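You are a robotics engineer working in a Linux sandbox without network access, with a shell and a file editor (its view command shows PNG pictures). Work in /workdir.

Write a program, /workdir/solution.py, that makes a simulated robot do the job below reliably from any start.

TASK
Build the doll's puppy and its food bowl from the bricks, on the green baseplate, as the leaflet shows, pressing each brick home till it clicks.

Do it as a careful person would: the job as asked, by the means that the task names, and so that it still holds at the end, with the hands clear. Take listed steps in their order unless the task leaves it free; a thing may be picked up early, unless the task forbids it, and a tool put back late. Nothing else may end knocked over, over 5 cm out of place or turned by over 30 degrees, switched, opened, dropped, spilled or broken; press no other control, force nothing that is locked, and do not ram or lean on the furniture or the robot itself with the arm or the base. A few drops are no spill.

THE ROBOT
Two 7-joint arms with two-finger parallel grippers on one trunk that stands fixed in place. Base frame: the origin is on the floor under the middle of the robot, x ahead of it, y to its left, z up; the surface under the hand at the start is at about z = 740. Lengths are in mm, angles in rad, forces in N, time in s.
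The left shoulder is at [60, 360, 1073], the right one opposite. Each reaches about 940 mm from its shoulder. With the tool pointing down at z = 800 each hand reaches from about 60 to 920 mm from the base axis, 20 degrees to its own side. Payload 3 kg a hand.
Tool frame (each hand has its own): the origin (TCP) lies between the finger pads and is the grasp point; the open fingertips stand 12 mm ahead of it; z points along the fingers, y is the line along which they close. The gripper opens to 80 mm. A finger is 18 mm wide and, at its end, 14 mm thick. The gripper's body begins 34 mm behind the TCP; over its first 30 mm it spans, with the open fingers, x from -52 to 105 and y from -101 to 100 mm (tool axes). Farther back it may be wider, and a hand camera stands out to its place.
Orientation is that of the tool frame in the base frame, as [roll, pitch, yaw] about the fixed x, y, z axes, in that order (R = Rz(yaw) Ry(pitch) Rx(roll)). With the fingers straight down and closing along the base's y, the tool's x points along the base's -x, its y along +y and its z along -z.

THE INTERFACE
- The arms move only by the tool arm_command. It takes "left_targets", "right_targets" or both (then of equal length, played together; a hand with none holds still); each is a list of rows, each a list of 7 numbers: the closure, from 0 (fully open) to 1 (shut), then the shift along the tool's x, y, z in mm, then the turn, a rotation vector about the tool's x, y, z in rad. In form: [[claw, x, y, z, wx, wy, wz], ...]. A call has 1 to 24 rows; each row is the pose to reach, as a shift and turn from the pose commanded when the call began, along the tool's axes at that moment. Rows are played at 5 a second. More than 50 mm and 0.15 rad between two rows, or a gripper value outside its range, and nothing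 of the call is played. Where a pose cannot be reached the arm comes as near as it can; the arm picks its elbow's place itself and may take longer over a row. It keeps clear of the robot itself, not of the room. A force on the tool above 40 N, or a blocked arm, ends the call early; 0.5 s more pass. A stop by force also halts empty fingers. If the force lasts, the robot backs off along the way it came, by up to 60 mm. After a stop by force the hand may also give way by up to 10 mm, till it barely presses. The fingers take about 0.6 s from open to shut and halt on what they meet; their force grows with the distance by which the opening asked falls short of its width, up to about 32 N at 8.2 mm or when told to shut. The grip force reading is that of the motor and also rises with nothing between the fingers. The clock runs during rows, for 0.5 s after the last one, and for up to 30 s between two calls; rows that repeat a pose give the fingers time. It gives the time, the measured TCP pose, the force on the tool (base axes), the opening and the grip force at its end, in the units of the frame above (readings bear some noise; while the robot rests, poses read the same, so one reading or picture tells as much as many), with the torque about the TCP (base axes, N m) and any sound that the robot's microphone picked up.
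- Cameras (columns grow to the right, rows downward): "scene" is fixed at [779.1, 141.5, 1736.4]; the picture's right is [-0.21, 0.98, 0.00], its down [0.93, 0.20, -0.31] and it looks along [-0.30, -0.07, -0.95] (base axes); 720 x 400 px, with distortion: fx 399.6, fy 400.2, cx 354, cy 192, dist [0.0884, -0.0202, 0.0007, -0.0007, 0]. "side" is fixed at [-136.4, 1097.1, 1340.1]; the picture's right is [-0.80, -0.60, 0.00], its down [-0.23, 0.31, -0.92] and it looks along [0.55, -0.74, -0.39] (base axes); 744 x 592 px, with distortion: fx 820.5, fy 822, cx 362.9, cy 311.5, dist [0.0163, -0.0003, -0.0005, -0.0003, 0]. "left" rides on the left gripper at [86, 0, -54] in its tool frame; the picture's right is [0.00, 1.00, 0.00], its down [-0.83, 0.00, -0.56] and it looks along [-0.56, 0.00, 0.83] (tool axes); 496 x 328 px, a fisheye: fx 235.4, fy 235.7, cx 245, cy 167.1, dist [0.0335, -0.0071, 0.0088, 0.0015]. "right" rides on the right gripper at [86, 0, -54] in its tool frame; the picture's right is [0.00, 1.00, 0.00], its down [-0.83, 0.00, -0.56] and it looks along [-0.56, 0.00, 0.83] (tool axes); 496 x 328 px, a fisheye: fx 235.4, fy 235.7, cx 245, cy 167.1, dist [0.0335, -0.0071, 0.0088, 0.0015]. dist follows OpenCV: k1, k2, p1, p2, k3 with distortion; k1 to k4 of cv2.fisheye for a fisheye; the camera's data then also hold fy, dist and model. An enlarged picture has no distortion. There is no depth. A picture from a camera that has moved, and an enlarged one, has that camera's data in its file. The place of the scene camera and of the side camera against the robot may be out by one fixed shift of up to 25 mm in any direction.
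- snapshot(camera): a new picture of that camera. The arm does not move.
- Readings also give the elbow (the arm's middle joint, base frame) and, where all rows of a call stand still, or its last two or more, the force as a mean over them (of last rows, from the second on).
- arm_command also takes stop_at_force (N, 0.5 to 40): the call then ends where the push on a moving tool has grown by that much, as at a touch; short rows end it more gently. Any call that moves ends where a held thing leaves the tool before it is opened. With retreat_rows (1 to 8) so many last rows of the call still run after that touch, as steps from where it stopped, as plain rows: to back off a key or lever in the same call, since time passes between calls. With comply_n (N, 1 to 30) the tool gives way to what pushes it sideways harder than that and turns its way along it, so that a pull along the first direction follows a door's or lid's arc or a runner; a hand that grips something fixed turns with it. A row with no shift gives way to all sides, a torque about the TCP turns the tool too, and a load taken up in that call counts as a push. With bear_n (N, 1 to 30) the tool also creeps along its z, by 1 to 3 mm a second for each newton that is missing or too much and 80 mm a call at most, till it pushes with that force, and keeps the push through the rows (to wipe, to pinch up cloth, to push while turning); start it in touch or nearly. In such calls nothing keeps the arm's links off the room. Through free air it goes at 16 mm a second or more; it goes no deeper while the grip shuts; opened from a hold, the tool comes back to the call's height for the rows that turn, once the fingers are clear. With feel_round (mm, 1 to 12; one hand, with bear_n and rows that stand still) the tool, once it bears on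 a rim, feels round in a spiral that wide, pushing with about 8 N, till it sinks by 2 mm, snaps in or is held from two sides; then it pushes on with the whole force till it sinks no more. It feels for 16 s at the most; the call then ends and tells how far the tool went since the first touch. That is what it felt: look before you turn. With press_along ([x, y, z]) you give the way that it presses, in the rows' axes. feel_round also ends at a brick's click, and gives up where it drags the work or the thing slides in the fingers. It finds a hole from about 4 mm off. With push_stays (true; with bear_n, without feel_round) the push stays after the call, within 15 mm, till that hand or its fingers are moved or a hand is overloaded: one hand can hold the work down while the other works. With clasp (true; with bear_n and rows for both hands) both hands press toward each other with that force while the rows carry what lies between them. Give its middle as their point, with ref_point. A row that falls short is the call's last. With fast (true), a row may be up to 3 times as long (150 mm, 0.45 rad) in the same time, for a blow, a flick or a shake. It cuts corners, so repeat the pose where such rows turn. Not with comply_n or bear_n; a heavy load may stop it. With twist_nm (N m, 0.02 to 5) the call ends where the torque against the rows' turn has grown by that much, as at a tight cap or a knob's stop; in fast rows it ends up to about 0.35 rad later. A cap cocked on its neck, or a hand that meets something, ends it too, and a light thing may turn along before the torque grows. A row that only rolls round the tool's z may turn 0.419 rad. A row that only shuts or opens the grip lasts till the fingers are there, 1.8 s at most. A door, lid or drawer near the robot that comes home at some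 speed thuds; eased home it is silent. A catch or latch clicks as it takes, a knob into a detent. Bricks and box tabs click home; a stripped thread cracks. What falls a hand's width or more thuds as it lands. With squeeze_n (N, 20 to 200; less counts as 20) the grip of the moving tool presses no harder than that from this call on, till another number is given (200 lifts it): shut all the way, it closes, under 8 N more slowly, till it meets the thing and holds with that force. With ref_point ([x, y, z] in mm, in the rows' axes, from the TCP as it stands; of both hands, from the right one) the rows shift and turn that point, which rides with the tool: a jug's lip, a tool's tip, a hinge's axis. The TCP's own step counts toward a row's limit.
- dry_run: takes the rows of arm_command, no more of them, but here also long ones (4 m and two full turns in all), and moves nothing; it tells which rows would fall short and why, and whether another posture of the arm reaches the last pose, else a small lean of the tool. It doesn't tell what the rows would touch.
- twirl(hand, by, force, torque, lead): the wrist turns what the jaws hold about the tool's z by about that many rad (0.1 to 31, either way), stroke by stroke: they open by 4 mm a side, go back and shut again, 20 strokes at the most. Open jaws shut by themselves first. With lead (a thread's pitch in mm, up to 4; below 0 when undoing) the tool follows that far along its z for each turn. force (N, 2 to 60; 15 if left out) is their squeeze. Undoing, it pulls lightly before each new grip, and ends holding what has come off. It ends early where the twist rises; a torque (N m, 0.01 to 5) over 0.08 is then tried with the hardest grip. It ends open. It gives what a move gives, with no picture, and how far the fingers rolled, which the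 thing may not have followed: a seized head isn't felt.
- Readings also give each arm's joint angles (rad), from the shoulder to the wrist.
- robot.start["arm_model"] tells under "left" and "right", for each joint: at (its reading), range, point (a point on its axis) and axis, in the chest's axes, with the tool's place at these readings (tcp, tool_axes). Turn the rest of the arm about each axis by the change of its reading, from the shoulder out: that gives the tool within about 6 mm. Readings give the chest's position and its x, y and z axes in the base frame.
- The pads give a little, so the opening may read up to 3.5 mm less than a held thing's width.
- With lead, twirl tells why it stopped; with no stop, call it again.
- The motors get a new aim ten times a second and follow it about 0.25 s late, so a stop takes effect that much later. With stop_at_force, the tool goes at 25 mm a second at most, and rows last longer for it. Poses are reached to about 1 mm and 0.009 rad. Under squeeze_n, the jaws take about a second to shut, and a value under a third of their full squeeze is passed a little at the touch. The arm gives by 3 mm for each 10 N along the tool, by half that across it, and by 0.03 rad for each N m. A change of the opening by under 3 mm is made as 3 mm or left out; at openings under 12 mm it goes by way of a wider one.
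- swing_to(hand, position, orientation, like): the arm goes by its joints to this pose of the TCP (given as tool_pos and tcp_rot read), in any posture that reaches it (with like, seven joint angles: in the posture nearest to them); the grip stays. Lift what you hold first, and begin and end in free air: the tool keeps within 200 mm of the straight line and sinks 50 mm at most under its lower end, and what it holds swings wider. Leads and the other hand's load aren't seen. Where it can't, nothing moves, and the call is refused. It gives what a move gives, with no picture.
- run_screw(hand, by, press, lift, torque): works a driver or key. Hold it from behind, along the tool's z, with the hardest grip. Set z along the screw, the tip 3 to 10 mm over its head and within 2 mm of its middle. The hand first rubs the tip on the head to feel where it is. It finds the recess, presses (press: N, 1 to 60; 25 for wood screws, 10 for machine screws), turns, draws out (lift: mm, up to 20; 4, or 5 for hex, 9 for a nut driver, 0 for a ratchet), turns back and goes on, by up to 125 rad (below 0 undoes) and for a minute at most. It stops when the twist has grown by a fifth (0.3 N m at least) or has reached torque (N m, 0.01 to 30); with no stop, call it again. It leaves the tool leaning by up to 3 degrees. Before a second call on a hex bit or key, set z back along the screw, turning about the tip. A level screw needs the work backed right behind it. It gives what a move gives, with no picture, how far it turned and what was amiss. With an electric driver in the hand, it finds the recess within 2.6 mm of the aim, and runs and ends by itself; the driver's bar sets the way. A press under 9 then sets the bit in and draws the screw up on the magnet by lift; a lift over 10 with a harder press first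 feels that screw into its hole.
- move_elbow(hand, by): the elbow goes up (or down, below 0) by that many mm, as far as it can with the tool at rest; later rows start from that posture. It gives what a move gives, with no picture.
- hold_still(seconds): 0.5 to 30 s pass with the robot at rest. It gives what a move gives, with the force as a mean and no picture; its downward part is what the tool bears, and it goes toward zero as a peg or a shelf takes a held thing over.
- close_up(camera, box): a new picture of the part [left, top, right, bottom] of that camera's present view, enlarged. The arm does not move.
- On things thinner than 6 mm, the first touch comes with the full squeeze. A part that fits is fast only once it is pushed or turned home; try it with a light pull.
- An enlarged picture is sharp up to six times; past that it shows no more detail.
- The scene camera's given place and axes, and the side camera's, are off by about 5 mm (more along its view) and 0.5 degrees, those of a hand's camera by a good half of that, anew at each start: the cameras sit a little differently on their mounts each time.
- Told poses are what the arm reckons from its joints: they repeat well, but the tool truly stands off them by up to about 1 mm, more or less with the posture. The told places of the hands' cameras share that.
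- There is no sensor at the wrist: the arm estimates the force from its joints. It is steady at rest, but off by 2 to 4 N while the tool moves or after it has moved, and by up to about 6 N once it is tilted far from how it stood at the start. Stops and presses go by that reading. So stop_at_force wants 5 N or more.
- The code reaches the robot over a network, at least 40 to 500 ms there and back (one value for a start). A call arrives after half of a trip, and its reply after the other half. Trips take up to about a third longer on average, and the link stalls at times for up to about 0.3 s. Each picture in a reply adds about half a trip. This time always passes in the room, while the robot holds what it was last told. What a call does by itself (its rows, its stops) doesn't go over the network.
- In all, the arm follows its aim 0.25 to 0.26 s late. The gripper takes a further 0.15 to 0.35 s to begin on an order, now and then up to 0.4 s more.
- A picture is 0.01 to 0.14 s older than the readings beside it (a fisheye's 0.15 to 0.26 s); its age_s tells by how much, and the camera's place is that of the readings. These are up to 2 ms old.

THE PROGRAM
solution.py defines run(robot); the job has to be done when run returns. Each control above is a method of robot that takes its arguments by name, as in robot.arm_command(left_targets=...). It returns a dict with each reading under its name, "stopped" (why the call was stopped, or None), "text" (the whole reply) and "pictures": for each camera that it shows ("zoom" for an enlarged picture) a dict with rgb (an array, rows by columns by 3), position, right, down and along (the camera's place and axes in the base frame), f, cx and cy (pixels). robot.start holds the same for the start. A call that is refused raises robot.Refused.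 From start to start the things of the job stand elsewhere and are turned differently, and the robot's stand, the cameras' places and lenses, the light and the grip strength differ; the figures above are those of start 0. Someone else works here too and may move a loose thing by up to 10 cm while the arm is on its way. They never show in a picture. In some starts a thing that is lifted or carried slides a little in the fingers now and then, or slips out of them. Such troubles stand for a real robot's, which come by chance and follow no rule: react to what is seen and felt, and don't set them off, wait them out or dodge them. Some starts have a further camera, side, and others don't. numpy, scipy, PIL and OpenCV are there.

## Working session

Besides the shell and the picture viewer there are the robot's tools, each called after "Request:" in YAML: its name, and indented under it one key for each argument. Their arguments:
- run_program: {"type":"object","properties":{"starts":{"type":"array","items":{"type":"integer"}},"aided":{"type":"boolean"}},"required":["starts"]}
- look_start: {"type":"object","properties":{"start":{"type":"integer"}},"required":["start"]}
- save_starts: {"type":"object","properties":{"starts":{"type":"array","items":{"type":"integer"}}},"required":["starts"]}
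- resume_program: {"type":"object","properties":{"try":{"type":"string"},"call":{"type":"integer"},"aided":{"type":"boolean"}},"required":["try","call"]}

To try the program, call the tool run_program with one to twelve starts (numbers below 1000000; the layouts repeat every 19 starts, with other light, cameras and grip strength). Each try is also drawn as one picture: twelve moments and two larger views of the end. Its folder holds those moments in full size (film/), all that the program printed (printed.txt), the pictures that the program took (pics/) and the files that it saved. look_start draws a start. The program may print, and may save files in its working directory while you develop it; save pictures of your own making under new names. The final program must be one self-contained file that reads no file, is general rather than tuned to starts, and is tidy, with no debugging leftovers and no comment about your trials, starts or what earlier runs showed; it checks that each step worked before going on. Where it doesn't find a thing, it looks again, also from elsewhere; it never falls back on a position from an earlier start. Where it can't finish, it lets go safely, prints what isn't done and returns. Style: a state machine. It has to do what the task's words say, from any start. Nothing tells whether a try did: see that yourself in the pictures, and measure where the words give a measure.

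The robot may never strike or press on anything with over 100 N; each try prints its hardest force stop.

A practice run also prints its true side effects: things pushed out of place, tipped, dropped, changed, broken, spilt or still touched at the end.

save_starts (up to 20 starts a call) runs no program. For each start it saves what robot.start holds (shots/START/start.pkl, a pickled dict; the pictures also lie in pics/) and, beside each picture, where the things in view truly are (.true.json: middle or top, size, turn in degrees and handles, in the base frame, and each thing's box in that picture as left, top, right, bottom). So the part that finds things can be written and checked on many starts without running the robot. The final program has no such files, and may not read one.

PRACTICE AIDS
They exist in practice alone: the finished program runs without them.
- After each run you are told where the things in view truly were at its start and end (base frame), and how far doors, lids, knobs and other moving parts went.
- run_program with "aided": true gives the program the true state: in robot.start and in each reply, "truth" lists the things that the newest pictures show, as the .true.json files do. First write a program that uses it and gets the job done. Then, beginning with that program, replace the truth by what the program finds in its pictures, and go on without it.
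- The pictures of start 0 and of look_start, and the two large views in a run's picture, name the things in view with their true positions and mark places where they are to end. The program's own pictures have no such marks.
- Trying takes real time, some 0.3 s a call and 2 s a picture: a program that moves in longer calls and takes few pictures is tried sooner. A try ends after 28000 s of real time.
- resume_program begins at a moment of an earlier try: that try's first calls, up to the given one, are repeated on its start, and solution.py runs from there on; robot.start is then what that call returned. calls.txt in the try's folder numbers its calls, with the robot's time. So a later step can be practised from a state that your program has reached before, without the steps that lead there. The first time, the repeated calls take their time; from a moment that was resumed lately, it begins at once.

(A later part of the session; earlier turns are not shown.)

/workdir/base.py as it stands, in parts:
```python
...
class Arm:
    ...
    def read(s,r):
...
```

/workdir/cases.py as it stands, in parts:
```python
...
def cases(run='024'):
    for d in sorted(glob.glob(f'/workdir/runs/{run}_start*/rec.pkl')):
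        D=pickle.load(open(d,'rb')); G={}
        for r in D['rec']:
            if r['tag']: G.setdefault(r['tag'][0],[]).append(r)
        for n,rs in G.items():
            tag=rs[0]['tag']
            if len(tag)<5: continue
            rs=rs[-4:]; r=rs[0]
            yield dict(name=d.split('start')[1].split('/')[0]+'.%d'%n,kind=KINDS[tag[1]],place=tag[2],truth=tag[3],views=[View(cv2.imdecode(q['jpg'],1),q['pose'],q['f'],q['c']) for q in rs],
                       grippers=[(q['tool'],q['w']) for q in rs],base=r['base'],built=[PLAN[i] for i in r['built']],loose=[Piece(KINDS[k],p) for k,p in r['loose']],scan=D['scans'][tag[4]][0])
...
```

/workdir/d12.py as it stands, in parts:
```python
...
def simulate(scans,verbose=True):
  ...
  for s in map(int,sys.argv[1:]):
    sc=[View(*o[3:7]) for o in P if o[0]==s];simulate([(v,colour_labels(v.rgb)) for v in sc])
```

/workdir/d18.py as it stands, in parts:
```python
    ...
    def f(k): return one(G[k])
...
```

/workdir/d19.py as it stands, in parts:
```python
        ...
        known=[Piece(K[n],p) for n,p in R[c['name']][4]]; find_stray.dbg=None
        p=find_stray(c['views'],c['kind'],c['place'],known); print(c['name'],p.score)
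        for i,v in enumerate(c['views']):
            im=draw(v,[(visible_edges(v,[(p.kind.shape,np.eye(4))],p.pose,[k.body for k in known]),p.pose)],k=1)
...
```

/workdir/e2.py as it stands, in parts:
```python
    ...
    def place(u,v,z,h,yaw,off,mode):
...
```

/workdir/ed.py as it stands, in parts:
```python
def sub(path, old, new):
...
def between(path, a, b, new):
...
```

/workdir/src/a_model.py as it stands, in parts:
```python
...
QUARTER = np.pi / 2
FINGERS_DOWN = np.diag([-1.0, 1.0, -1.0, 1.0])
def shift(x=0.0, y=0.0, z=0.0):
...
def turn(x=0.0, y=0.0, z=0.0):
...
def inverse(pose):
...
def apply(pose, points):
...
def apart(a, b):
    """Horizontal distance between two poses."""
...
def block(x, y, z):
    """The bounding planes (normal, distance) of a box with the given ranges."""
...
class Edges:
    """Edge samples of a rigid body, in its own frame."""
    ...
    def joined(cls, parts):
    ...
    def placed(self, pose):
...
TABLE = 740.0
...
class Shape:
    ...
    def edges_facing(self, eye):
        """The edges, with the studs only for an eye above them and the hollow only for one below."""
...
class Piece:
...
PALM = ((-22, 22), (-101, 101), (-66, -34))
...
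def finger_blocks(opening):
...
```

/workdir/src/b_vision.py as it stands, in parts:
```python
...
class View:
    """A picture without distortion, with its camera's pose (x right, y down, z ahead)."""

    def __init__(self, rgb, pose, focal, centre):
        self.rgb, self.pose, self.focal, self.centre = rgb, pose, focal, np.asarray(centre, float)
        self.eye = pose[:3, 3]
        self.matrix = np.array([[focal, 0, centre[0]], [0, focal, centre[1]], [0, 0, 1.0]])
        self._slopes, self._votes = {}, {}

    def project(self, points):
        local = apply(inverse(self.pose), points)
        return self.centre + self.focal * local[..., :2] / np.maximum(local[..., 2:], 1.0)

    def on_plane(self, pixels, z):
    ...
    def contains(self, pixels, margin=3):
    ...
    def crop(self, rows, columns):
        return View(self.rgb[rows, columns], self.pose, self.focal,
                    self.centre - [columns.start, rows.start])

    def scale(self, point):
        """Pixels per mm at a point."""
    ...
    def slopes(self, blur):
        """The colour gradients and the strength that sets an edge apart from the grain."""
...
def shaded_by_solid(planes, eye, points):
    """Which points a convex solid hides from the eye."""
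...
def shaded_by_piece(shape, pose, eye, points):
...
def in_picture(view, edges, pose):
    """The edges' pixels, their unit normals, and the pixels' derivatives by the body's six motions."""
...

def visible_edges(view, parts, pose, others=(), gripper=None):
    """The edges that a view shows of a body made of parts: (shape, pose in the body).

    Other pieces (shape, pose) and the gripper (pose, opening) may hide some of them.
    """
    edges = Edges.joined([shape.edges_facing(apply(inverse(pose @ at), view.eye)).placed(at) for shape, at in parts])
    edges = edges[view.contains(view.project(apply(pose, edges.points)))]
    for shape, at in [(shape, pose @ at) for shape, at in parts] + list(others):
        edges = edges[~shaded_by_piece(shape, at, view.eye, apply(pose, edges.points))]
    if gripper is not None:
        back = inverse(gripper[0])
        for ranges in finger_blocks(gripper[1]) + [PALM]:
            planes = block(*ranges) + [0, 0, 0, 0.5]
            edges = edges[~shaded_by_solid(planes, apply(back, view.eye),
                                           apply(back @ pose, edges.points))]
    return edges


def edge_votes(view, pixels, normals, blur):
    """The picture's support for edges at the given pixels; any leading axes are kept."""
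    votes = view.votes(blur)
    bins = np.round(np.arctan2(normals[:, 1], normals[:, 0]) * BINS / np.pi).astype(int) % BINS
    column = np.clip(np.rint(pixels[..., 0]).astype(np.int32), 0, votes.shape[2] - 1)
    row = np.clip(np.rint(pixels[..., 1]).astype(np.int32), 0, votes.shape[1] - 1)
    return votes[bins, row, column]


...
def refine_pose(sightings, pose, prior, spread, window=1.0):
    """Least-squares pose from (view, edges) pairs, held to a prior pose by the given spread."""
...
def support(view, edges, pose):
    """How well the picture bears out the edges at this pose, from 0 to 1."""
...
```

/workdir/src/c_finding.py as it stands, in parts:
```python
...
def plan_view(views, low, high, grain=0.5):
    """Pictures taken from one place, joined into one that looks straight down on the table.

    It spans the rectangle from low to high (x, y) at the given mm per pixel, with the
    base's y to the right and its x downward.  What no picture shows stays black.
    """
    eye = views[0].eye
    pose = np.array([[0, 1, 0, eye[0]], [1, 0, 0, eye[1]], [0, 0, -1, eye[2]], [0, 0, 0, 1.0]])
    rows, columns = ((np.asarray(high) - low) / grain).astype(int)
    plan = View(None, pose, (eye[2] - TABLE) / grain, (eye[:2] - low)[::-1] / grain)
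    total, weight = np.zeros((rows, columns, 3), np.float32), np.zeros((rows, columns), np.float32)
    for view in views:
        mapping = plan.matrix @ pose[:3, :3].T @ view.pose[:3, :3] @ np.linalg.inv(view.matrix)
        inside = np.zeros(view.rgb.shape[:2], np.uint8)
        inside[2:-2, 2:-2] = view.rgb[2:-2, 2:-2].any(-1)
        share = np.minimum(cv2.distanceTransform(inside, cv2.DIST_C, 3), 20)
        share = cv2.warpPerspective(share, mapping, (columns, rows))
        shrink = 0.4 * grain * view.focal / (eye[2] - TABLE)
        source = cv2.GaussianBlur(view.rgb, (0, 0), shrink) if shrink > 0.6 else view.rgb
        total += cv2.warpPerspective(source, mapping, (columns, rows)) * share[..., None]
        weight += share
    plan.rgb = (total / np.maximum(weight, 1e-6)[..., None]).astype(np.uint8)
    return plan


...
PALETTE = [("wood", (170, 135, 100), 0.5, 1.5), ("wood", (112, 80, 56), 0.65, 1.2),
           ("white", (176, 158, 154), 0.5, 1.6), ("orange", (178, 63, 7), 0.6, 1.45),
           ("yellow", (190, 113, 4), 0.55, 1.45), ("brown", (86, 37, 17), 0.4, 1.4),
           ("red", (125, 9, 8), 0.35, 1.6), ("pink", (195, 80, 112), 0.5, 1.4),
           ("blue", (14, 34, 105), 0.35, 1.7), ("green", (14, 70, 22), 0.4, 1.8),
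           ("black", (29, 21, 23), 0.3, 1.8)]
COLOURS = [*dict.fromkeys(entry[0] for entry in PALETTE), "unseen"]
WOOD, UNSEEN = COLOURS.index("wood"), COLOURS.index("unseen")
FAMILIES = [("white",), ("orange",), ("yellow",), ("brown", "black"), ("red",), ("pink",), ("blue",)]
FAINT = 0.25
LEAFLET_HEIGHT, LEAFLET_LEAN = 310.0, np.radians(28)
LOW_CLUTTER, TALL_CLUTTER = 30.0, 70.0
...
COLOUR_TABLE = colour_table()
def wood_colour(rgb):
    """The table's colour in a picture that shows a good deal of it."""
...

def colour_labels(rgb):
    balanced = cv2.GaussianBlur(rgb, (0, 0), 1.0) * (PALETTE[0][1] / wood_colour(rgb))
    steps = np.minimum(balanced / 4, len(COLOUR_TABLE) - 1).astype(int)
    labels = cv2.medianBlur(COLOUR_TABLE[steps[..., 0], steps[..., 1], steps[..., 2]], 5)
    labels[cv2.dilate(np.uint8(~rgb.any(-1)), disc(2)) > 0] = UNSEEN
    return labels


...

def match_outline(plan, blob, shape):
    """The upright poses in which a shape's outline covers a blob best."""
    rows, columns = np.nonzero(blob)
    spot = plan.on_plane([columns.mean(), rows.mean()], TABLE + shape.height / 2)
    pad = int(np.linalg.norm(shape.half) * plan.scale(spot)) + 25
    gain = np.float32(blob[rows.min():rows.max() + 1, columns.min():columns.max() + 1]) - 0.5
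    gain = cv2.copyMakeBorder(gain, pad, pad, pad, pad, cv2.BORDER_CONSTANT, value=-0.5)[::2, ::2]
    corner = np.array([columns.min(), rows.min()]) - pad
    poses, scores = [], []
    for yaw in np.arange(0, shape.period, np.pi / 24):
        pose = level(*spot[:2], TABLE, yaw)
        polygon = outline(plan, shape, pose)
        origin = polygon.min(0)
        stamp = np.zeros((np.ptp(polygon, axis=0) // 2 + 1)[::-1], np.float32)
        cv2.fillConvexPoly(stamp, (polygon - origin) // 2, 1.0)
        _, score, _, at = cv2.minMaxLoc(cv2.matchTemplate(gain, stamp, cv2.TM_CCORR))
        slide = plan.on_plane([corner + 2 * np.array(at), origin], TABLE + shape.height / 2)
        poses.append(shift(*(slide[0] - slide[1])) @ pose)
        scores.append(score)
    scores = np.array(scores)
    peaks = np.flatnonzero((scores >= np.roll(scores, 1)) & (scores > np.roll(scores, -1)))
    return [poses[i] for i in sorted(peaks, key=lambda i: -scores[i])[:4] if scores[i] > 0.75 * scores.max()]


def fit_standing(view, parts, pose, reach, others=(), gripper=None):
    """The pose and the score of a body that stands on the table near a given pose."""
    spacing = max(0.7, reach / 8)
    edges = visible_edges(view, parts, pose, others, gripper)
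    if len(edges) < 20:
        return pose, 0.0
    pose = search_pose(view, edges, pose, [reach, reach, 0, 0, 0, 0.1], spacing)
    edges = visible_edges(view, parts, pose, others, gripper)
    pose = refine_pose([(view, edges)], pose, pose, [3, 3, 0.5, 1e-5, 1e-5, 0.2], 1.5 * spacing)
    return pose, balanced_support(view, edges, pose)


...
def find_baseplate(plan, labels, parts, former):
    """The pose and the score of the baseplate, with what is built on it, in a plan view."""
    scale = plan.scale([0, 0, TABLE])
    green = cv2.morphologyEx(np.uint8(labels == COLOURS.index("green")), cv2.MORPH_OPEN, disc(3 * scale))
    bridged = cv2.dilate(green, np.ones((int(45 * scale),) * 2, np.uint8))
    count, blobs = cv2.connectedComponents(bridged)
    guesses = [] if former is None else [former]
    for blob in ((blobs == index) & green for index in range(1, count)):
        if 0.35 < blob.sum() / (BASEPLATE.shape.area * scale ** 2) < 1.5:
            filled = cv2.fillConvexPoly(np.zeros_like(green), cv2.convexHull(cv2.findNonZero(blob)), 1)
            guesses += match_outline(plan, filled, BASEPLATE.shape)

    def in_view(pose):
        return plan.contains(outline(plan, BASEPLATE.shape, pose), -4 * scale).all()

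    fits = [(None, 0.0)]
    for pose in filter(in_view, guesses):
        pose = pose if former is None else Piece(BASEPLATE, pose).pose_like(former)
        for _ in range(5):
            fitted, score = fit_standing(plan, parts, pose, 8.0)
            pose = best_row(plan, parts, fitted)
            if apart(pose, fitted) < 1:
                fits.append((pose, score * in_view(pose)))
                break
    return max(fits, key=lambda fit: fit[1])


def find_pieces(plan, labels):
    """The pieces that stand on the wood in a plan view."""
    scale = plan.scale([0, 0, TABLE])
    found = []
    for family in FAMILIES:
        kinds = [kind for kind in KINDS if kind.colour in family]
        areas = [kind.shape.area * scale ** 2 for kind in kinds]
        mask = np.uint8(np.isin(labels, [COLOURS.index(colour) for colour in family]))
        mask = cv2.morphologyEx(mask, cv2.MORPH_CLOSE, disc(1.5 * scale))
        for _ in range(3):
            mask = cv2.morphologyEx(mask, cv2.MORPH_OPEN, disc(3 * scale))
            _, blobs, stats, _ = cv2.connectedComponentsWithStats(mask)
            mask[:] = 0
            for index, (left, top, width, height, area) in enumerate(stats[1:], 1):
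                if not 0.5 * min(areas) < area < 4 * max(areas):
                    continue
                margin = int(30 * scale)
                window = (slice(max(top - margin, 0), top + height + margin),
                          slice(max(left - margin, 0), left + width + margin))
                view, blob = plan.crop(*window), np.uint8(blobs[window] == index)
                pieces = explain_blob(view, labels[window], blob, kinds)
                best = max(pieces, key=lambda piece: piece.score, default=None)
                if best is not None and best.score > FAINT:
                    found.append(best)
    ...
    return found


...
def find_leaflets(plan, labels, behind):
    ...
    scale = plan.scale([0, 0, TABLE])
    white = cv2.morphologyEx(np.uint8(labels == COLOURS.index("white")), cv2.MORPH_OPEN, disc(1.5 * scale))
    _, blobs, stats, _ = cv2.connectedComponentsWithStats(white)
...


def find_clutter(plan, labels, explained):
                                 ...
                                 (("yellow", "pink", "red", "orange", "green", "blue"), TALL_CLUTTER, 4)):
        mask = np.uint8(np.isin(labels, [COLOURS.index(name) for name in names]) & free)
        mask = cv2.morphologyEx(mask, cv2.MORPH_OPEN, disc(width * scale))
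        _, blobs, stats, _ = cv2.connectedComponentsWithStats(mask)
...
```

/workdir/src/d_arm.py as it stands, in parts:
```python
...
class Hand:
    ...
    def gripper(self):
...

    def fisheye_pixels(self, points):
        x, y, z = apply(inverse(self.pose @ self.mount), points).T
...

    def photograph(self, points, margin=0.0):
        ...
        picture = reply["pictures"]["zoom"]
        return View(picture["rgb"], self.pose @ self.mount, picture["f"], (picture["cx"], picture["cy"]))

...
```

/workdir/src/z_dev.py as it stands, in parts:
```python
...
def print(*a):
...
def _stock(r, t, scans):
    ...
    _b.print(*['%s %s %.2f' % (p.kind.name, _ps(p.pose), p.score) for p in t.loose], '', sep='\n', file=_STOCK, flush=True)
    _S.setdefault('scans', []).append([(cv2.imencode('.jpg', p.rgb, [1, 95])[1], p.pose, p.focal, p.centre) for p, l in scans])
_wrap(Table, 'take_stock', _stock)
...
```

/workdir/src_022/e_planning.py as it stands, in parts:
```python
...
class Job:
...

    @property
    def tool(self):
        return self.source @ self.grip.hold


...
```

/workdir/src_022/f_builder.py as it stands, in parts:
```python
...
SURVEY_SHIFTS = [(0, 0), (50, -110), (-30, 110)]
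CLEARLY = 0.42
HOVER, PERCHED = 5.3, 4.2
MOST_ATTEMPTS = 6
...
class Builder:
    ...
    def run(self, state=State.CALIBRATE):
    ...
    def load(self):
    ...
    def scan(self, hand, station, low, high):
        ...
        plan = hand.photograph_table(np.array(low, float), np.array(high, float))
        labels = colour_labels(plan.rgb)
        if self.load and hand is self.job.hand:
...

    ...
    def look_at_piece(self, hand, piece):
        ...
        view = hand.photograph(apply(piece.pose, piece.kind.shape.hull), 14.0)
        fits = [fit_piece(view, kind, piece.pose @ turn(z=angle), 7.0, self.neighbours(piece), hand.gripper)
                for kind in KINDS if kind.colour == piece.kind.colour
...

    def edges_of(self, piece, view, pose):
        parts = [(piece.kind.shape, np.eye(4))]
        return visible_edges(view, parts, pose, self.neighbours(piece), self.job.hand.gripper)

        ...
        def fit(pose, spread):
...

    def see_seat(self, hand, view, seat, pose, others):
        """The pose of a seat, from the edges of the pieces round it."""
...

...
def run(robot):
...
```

View /workdir/v/m.png

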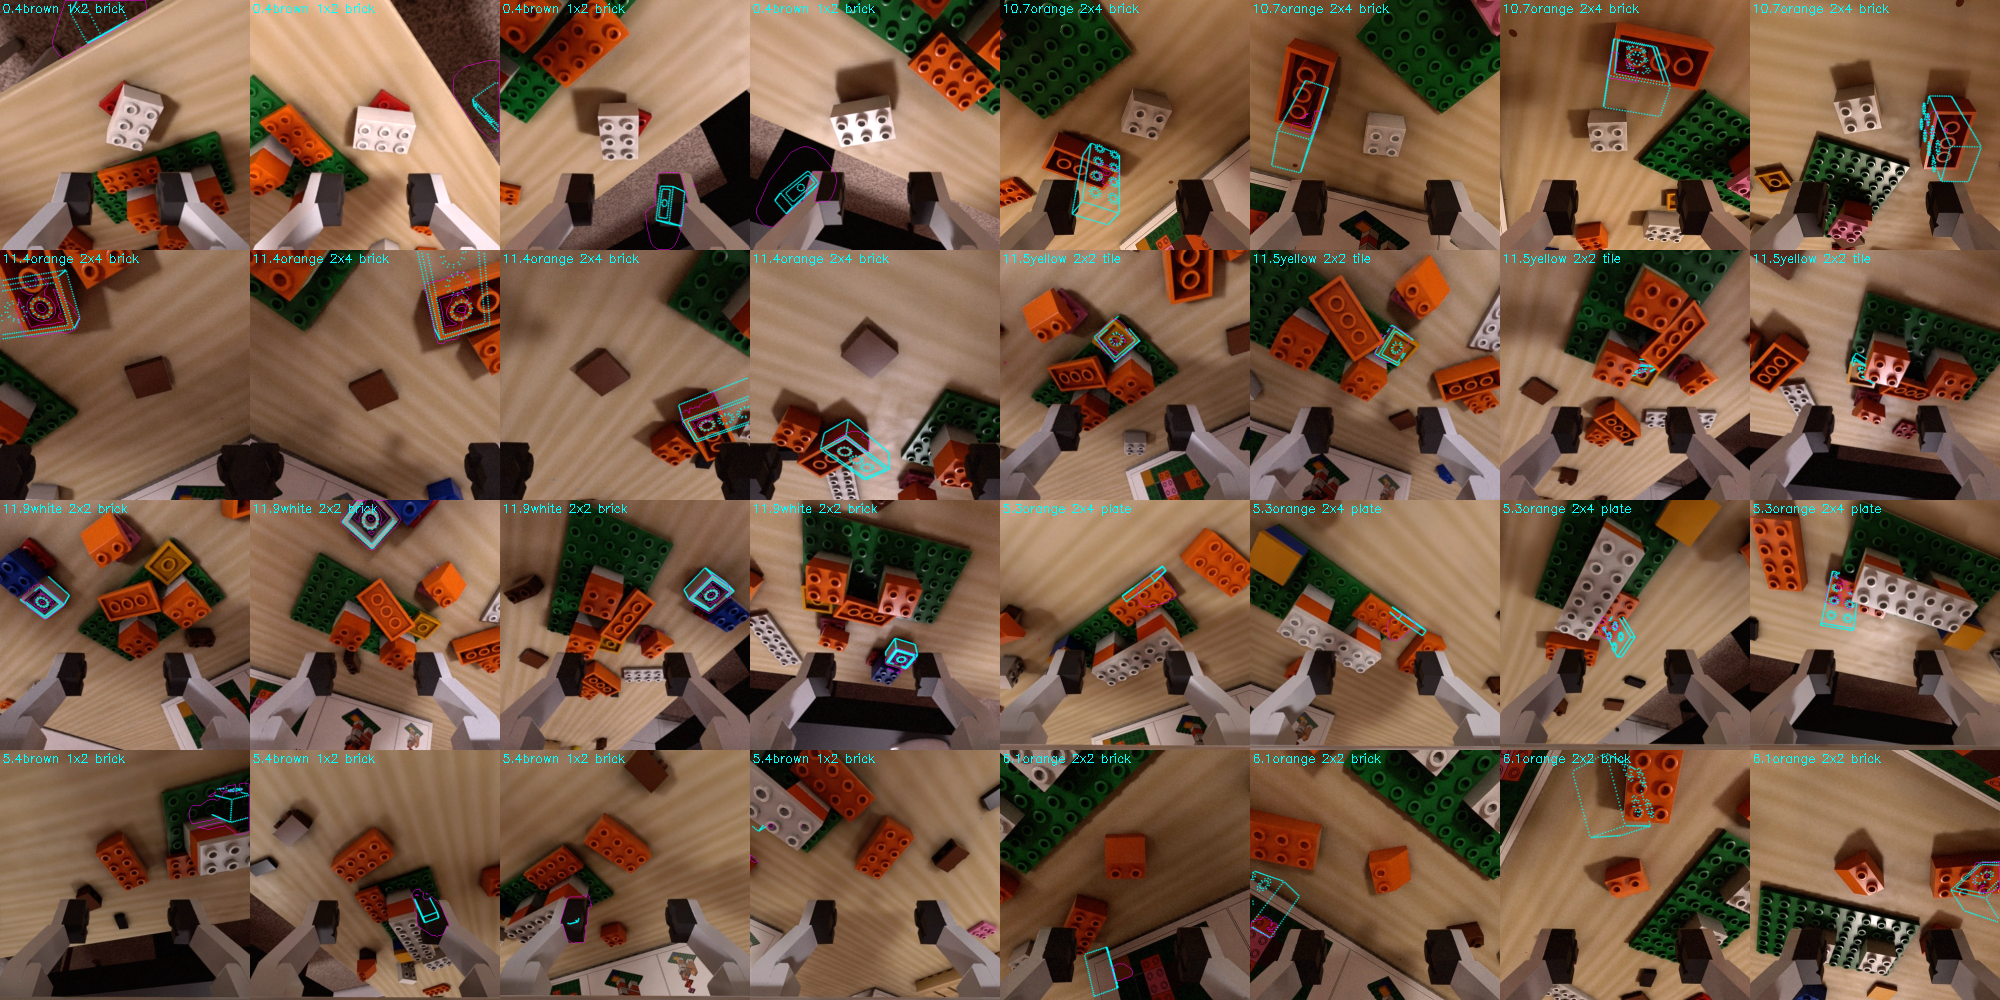

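```bash
cd /workdir && python3 - <<'E'
from ed import *
import re
sub(V,'''    """A picture without distortion, with its camera's pose (x right, y down, z ahead)."""

    def __init__(self, rgb, pose, focal, centre):
        self.rgb, self.pose, self.focal, self.centre = rgb, pose, focal, np.asarray(centre, float)
''','''    """A picture without distortion, its camera's pose (x right, y down, z ahead) and its gripper (pose, opening)."""

    def __init__(self, rgb, pose, focal, centre, gripper):
        self.rgb, self.pose, self.focal, self.centre = rgb, pose, focal, np.asarray(centre, float)
        self.gripper = gripper
''')
sub(V,'''        return View(self.rgb[rows, columns], self.pose, self.focal,
                    self.centre - [columns.start, rows.start])
''','''        centre = self.centre - [columns.start, rows.start]
        return View(self.rgb[rows, columns], self.pose, self.focal, centre, self.gripper)
''')
between(V,'def visible_edges','def edge_votes','''def in_sight(view, points, bodies):
    """Which points lie in a picture and are hidden neither by its gripper nor by the bodies (shape, pose)."""
    seen = view.contains(view.project(points))
    for shape, pose in bodies:
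        seen[seen] = ~shaded_by_piece(shape, pose, view.eye, points[seen])
    back = inverse(view.gripper[0])
    for ranges in finger_blocks(view.gripper[1]) + [PALM]:
        planes = block(*ranges) + [0, 0, 0, 0.5]
        seen[seen] = ~shaded_by_solid(planes, apply(back, view.eye), apply(back, points[seen]))
    return seen


def visible_edges(view, parts, pose, others=()):
    """The edges that a view shows of a body made of parts (shape, pose in the body), among other bodies."""
    edges = Edges.joined([shape.edges_facing(apply(inverse(pose @ at), view.eye)).placed(at) for shape, at in parts])
    return edges[in_sight(view, apply(pose, edges.points), [(shape, pose @ at) for shape, at in parts] + list(others))]


''')
s=open(C).read()
s=s.replace(', others=(), gripper=None)',', others=())').replace(', others, gripper)',', others)')
open(C,'w').write(s)
sub(C,"(eye[:2] - low)[::-1] / grain)","(eye[:2] - low)[::-1] / grain, views[0].gripper)")
between(C,'def colour_labels','def match_outline','''def colour_labels(view):
    """The colour of each pixel as an index of COLOURS; the fingers count as unseen."""
    balanced = cv2.GaussianBlur(view.rgb, (0, 0), 1.0) * (PALETTE[0][1] / wood_colour(view.rgb))
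    steps = np.minimum(balanced / 4, len(COLOUR_TABLE) - 1).astype(int)
    labels = cv2.medianBlur(COLOUR_TABLE[steps[..., 0], steps[..., 1], steps[..., 2]], 5)
    tool, opening = view.gripper
    fingers = covered_by(view, [apply(tool, list(product(*ranges))) for ranges in finger_blocks(opening + 1)])
    labels[cv2.dilate(fingers | ~view.rgb.any(-1), disc(2)) > 0] = UNSEEN
    return labels


def labelled(labels, colours):
    return np.uint8(np.isin(labels, [COLOURS.index(colour) for colour in colours]))


def disc(radius):
    return cv2.getStructuringElement(cv2.MORPH_ELLIPSE, (2 * int(round(radius)) + 1,) * 2)


def outline(view, shape, pose):
    return cv2.convexHull(np.int32(np.rint(view.project(apply(pose, shape.hull)))))[:, 0]


def covered_by(view, hulls):
    """The pixels that lie inside any of the given sets of points."""
    mask = np.zeros(view.rgb.shape[:2], np.uint8)
    for hull in hulls:
        cv2.fillConvexPoly(mask, cv2.convexHull(np.int32(np.rint(view.project(hull)))), 1)
    return mask


def silhouettes(view, bodies):
    return covered_by(view, [apply(pose, shape.hull) for shape, pose in bodies])


''')
sub(C,'np.uint8(labels == COLOURS.index("green"))','labelled(labels, ["green"])')
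sub(C,'np.uint8(labels == COLOURS.index("white"))','labelled(labels, ["white"])')
sub(C,'''        mask = np.uint8(np.isin(labels, [COLOURS.index(colour) for colour in family]))
        mask = cv2.morphologyEx(mask, cv2.MORPH_CLOSE''','''        mask = cv2.morphologyEx(labelled(labels, family), cv2.MORPH_CLOSE''')
sub(C,'''        mask = np.uint8(np.isin(labels, [COLOURS.index(name) for name in names]) & free)
        mask = cv2.morphologyEx(mask, cv2.MORPH_OPEN''','''        mask = cv2.morphologyEx(labelled(labels, names) & free, cv2.MORPH_OPEN''')
sub(D,'''        return View(picture["rgb"], self.pose @ self.mount, picture["f"], (picture["cx"], picture["cy"]))''','''        centre = picture["cx"], picture["cy"]
        return View(picture["rgb"], self.pose @ self.mount, picture["f"], centre, (self.pose, self.width))''')
between(D,'    @property\n    def gripper','    def fisheye_pixels','')
s=open(B).read()
s=s.replace(', self.job.hand.gripper)',')').replace(', hand.gripper)',')').replace('colour_labels(plan.rgb)','colour_labels(plan)')
open(B,'w').write(s)
sub(Z,"p.pose, p.focal, p.centre) for p, l in scans]","p.pose, p.focal, p.centre, p.gripper) for p, l in scans]")
sub('cases.py',"q['pose'],q['f'],q['c'])","q['pose'],q['f'],q['c'],(q['tool'],q['w']))")
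sub('d12.py',"sc=[View(*o[3:7]) for o in P if o[0]==s];simulate([(v,colour_labels(v.rgb)) for v in sc])","sc=[View(*o[3:7],(shift(*o[4][:3,3])@shift(86,0,-54)@FINGERS_DOWN,40)) for o in P if o[0]==s];simulate([(v,colour_labels(v)) for v in sc])")
E
cat > src/c_strays.py <<'E'
# ---------------------------------------------------------------- finding a piece that may lie anyhow

FACES_UP = [turn(x=count * QUARTER) for count in range(4)] + [turn(y=QUARTER), turn(y=-QUARTER)]
# What each colour may be taken for, in the shade of a piece's own hollow for instance.
SHADES = {"white": ["white"], "orange": ["orange", "red"], "yellow": ["yellow", "orange"], "red": ["red"],
          "pink": ["pink", "red"], "blue": ["blue"], "brown": ["brown", "black"], "black": ["black", "brown"]}


def values_at(image, view, points):
    pixels = np.int32(np.rint(view.project(points)))
    inside = view.contains(pixels, 0)
    return image[pixels[..., 1] * inside, pixels[..., 0] * inside] * inside


def unexplained(view, mask, kind, known):
    """The part of a mask of a kind's colour that the known pieces do not account for."""
    alike = [piece.body for piece in known if piece.kind.colour in SHADES[kind.colour]]
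    return mask > cv2.dilate(silhouettes(view, alike), disc(3))


def coloured_spaces(views, masks, kind, place, known):
    """Clouds of points round a place that have a kind's colour from every side, the largest first."""
    bodies = [piece.body for piece in known]
    top = max([TABLE + 30] + [pose[2, 3] + shape.top for shape, pose in bodies])
    grid = np.moveaxis(np.mgrid[-90:91:3, -90:91:3, TABLE + 1:top + 36:3], 0, -1) + [*place[:2], 0]
    votes = sum(np.float32(values_at(unexplained(view, mask, kind, known), view, grid))
                for view, mask in zip(views, masks))
    likely = votes > 1.5
    for view, mask in zip(views, masks):
        votes[likely] -= 1.5 * (in_sight(view, grid[likely], bodies) > values_at(mask, view, grid[likely]))
    votes = ndimage.gaussian_filter(np.maximum(votes - 1.5, 0), 1.0)
    regions, count = ndimage.label(votes > 0.25 * votes.max())
    sizes = ndimage.sum(votes, regions, np.arange(count + 1))
    return [grid[regions == index] for index in 1 + np.argsort(-sizes[1:])[:3] if sizes[index] > 10]


def likely_axes(views, masks, count=4):
    """The sets of three square axes along which most of the edges inside the masks run."""
    frames = Rotation.random(40000, random_state=0).as_matrix()
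    directions = frames[:5000, :, 2]
    votes = np.zeros(len(directions))
    for view, mask in zip(views, masks):
        across, down, grain = view.slopes(1.0)
        xx, xy, yy = ((a * b).sum(-1) for a, b in ((across, across), (across, down), (down, down)))
        rows, columns = np.nonzero(mask & (xx + yy > 4 * grain ** 2))
        rows, columns = (index[::len(index) // 1000 + 1] for index in (rows, columns))
        angle = 0.5 * np.arctan2(2 * xy, xx - yy)[rows, columns]
        rays = np.c_[(np.c_[columns, rows] - view.centre) / view.focal, np.ones(len(rows))]
        normals = np.cross(rays, np.c_[-np.sin(angle), np.cos(angle), 0 * angle])
        local = np.float32(directions @ view.pose[:3, :3])
        off, along = (local @ np.float32(v.T / np.linalg.norm(v, axis=1)) for v in (normals, rays))
        votes += np.sqrt(np.exp(-off ** 2 / (0.005 * (1.001 - along ** 2))).sum(1) / (len(rows) + 100))
    nearest = cKDTree(np.vstack([directions, -directions])).query(frames.swapaxes(1, 2))[1]
    frames = frames[np.argsort(-votes[nearest % len(directions)].sum(1))]
    for _ in range(count):
        pose = np.eye(4)
        pose[:3, :3] = frames[0]
        yield pose
        frames = frames[np.abs(frames[0].T @ frames).max(1).min(1) < 0.985]


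def best_shift(sightings, masks, pose, reach):
    """The evidence and the pose after the shift that lays the most edges on edges in the masks."""
    shifts = np.stack(np.meshgrid(*(np.arange(-most, most, 1.6) for most in reach)), -1).reshape(-1, 3)
    shifts = shifts @ pose[:3, :3].T
    total = np.zeros(len(shifts))
    for (view, edges), mask in zip(sightings, masks):
        some = edges[::len(edges) // 70 + 1]
        points = apply(pose, some.points) + shifts[:, None]
        votes = edge_votes(view, view.project(points), in_picture(view, some, pose)[1], 1.5)
        total += (votes * values_at(mask, view, points) - FAINT).sum(1) * len(edges) / max(len(some), 1)
    return total.max(), shift(*shifts[total.argmax()]) @ pose


def fit_stray(views, masks, kind, space, bodies):
    """The piece, turned any way, that the pictures bear out best near a cloud of points."""
    shape, middle = kind.shape, space.mean(0)

    def sightings(pose):
        return [(view, visible_edges(view, [(shape, np.eye(4))], pose, bodies)) for view in views]

    masks = [cv2.dilate(mask, disc(1.5 * view.scale(middle))) for view, mask in zip(views, masks)]
    near = [mask & cv2.dilate(covered_by(view, [space]), disc(7 * view.scale(middle)))
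            for view, mask in zip(views, masks)]
    guesses = [shift(*middle) @ axes @ face @ turn(z=angle) @ shift(*-shape.middle)
               for axes in likely_axes(views, near) for face in FACES_UP
               for angle in np.arange(0, shape.period - 0.1, QUARTER)]
    reach = 8 + 0.45 * np.r_[shape.half, shape.height]
    guesses = sorted((best_shift(sightings(pose), masks, pose, reach) for pose in guesses), key=lambda fit: -fit[0])
    fits = []
    for _, pose in guesses[:10]:
        for window in (3.0, 1.5):
            pose = refine_pose(sightings(pose), pose, pose, [5, 5, 5, 0.2, 0.2, 0.2], window)
        counts, supports = np.transpose([
            (len(edges), support(view, edges, refine_pose([(view, edges)], pose, pose, [0.7] * 3 + [0.004] * 3)))
            for view, edges in sightings(pose)])
        fits.append((counts @ (supports - FAINT), Piece(kind, pose, counts @ supports / (counts.sum() + 20))))
    find_stray.dbg = space, near, fits, guesses
    return max(fits, key=lambda fit: fit[0])[1]


def find_stray(views, kind, place, known):
    """The piece of a kind that pictures from several sides show near a place among known pieces, if any."""
    known = [piece for piece in known if apart(piece.pose, shift(*place)) < 200]
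    masks = [labelled(colour_labels(view), SHADES[kind.colour]) for view in views]
    for space in coloured_spaces(views, masks, kind, place, known):
        piece = fit_stray(views, masks, kind, space, [piece.body for piece in known])
        if piece.score > CLEARLY:
            return piece
    return None


E
python3 - <<'E'
from ed import *
sub(B,'CLEARLY = 0.42\n','')
sub(C,'FAINT = 0.25\n','FAINT, CLEARLY = 0.25, 0.42\n')
sub('d18.py',"        p=find_stray(c['views'],c['kind'],c['place'],known)\n","        p=find_stray(c['views'],c['kind'],c['place'],known) or Piece(c['kind'],shift(*c['place']),0)\n")
sub('d19.py',"p=find_stray(c['views'],c['kind'],c['place'],known);","p=find_stray(c['views'],c['kind'],c['place'],known) or (max(find_stray.dbg[2],key=lambda f:f[0])[1] if find_stray.dbg else Piece(c['kind'],shift(*c['place']),0));")
E
grep -n gripper src/f_builder.py src/e_planning.py; time OMP_NUM_THREADS=1 OPENBLAS_NUM_THREADS=1 timeout 570 python3 d18.py | awk '{print substr($0,1,100)}' > /tmp/o.txt; python3 - <<'E'
import re
for l in open('/tmp/o.txt'):
    m=re.search(r'(\d\.\d\d) ev +(-?\d+)/ *(-?\d+) tilt +(\d+)',l); e=re.search(r'true tilt +(\d+).*err +([\d.]+)',l)
    if float(m[1])<.52 or int(m[3])>.8*int(m[2]) or e and (float(e[2])>2.5 or abs(int(e[1])-int(m[4]))>4): print(l,end='')
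E
```

```text
src/e_planning.py:10:    """The room left round the gripper (and a load: shape, pose in the tool) as it comes in along its z."""
  0.4 brown 1x2 brick      0.50 ev   44/  41 tilt  90 | no truth 18s
  0.5 brown 2x2 tile       0.49 ev  151/ 106 tilt  92 | true tilt  90 dist   5 err   0.8 3s
  0.9 orange 2x2 brick     0.61 ev  274/ 234 tilt  89 | true tilt  90 dist  91 err   1.2 4s
 10.2 yellow 2x2 tile      0.00 ev    0/   0 tilt   0 | true tilt 180 dist  33 err  33.1 0s
 10.5 brown 2x2 tile       0.50 ev  138/  29 tilt   1 | true tilt   0 dist   1 err   0.7 3s
 10.9 blue 2x2 brick       0.00 ev    0/   0 tilt   0 | true tilt  90 dist 137 err 136.9 0s
 11.1 orange sloped brick  0.43 ev  165/  67 tilt   6 | true tilt   1 dist  20 err   0.6 16s
 11.8 blue 2x2 brick       0.66 ev  416/ 250 tilt   1 | true tilt   0 dist 437 err 437.8 5s
 11.9 white 2x2 brick      0.61 ev  265/ 151 tilt 179 | true tilt   0 dist 156 err 219.7 5s
 12.1 brown 1x2 brick      0.77 ev  358/ 306 tilt  90 | no truth 6s
  3.4 orange 2x2 brick     0.74 ev  371/ 325 tilt  90 | true tilt  90 dist  19 err   0.7 4s
  3.6 brown 2x2 tile       0.00 ev   27/  27 tilt   0 | true tilt 154 dist  81 err  81.0 9s
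  4.4 brown 1x2 brick      0.70 ev  290/ 250 tilt  91 | no truth 6s
  6.1 orange 2x2 brick     0.00 ev    0/   0 tilt   0 | no truth 0s
real	4m17.281s
user	7m37.084s
sys	0m6.192s
```

```bash
cd /workdir && python3 d19.py 10.2 3.6 11.1 0.9; python3 - <<'E'
import pickle,numpy as np
R={r[1]:r for r in pickle.load(open('/tmp/strays.pkl','rb'))}
for n in ('10.2','11.1'):
    print(n,[(k,p[:2,3].round()) for k,p in R[n][4] if 'yellow' in k or 'orange' in k])
E
```

```text
0.9 0.6148303916301485
10.2 0
11.1 0.43297171123477723
3.6 0.33989579279172644
10.2 [('orange 2x2 brick', array([636.,  86.])), ('orange sloped brick', array([462.,  38.])), ('orange 2x4 brick', array([ 446., -211.])), ('orange 2x4 plate', array([ 611., -279.])), ('orange 2x4 plate', array([ 634., -399.])), ('orange 2x2 brick', array([ 413., -404.])), ('orange 2x2 brick', array([ 389., -156.]))]
11.1 [('orange 2x2 brick', array([560., -72.])), ('orange 2x2 brick', array([ 559., -136.])), ('orange 2x2 brick', array([522.,  70.])), ('orange 2x4 brick', array([ 424., -233.])), ('orange 2x4 plate', array([ 603., -287.])), ('orange 2x4 plate', array([ 537., -472.])), ('yellow 2x2 tile', array([ 626., -444.]))]
```

View /workdir/v/m.png

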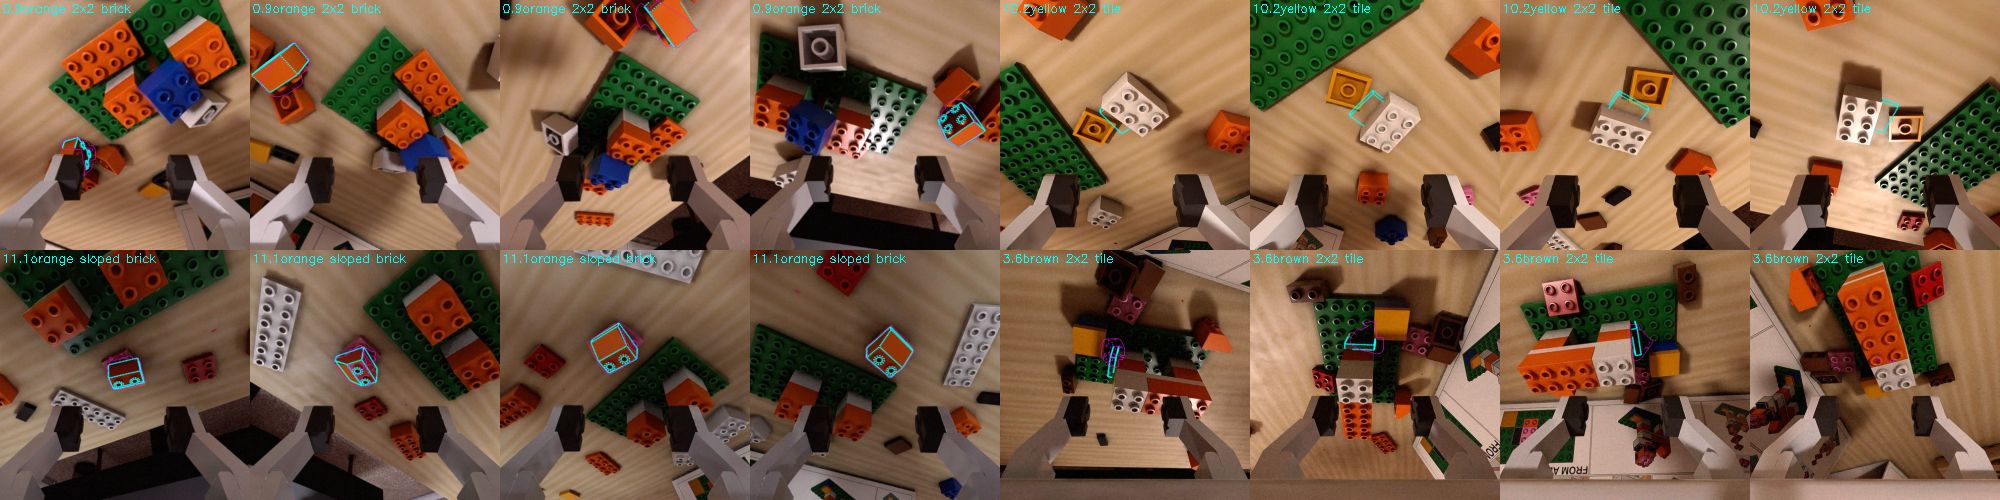

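```bash
cd /workdir && for f in runs/02[24]_start*/stock.txt; do awk -v f=$f 'NF==0{exit}{a[n++]=$0}END{printf "%s n=%d: ", substr(f,6,12), n; for(i=18;i<n&&i<22;i++){k=split(a[i],w," "); printf "%s %s %s; ", w[1],w[2],w[k]}; print ""}' $f; done
```

```text
022_start12/ n=21: blue 2x2 0.60; black 1x2 0.57; black 1x2 0.28; 
022_start14/ n=20: orange 2x4 0.60; orange 2x2 0.52; 
022_start15/ n=20: pink 2x2 0.56; yellow 2x2 0.50; 
022_start16/ n=20: black 1x2 0.54; orange sloped 0.53; 
022_start17/ n=21: pink 2x2 0.43; black 1x2 0.30; black 1x2 0.30; 
022_start18/ n=20: brown 2x2 0.48; brown 1x2 0.44; 
022_start2/s n=20: orange 2x4 0.58; yellow 2x2 0.53; 
022_start9/s n=20: brown 1x2 0.54; brown 1x2 0.54; 
024_start0/s n=20: white 2x2 0.51; brown 2x2 0.46; 
024_start10/ n=19: white 2x3 0.36; 
024_start11/ n=20: white 2x3 0.47; yellow 2x2 0.44; 
024_start12/ n=20: black 1x2 0.60; blue 2x2 0.60; 
024_start3/s n=21: black 1x2 0.57; brown 1x2 0.53; black 1x2 0.25; 
024_start4/s n=19: white 2x2 0.27; 
024_start5/s n=20: red 2x2 0.54; black 1x2 0.49; 
024_start6/s n=21: brown 1x2 0.52; black 1x2 0.28; black 1x2 0.28; 
```

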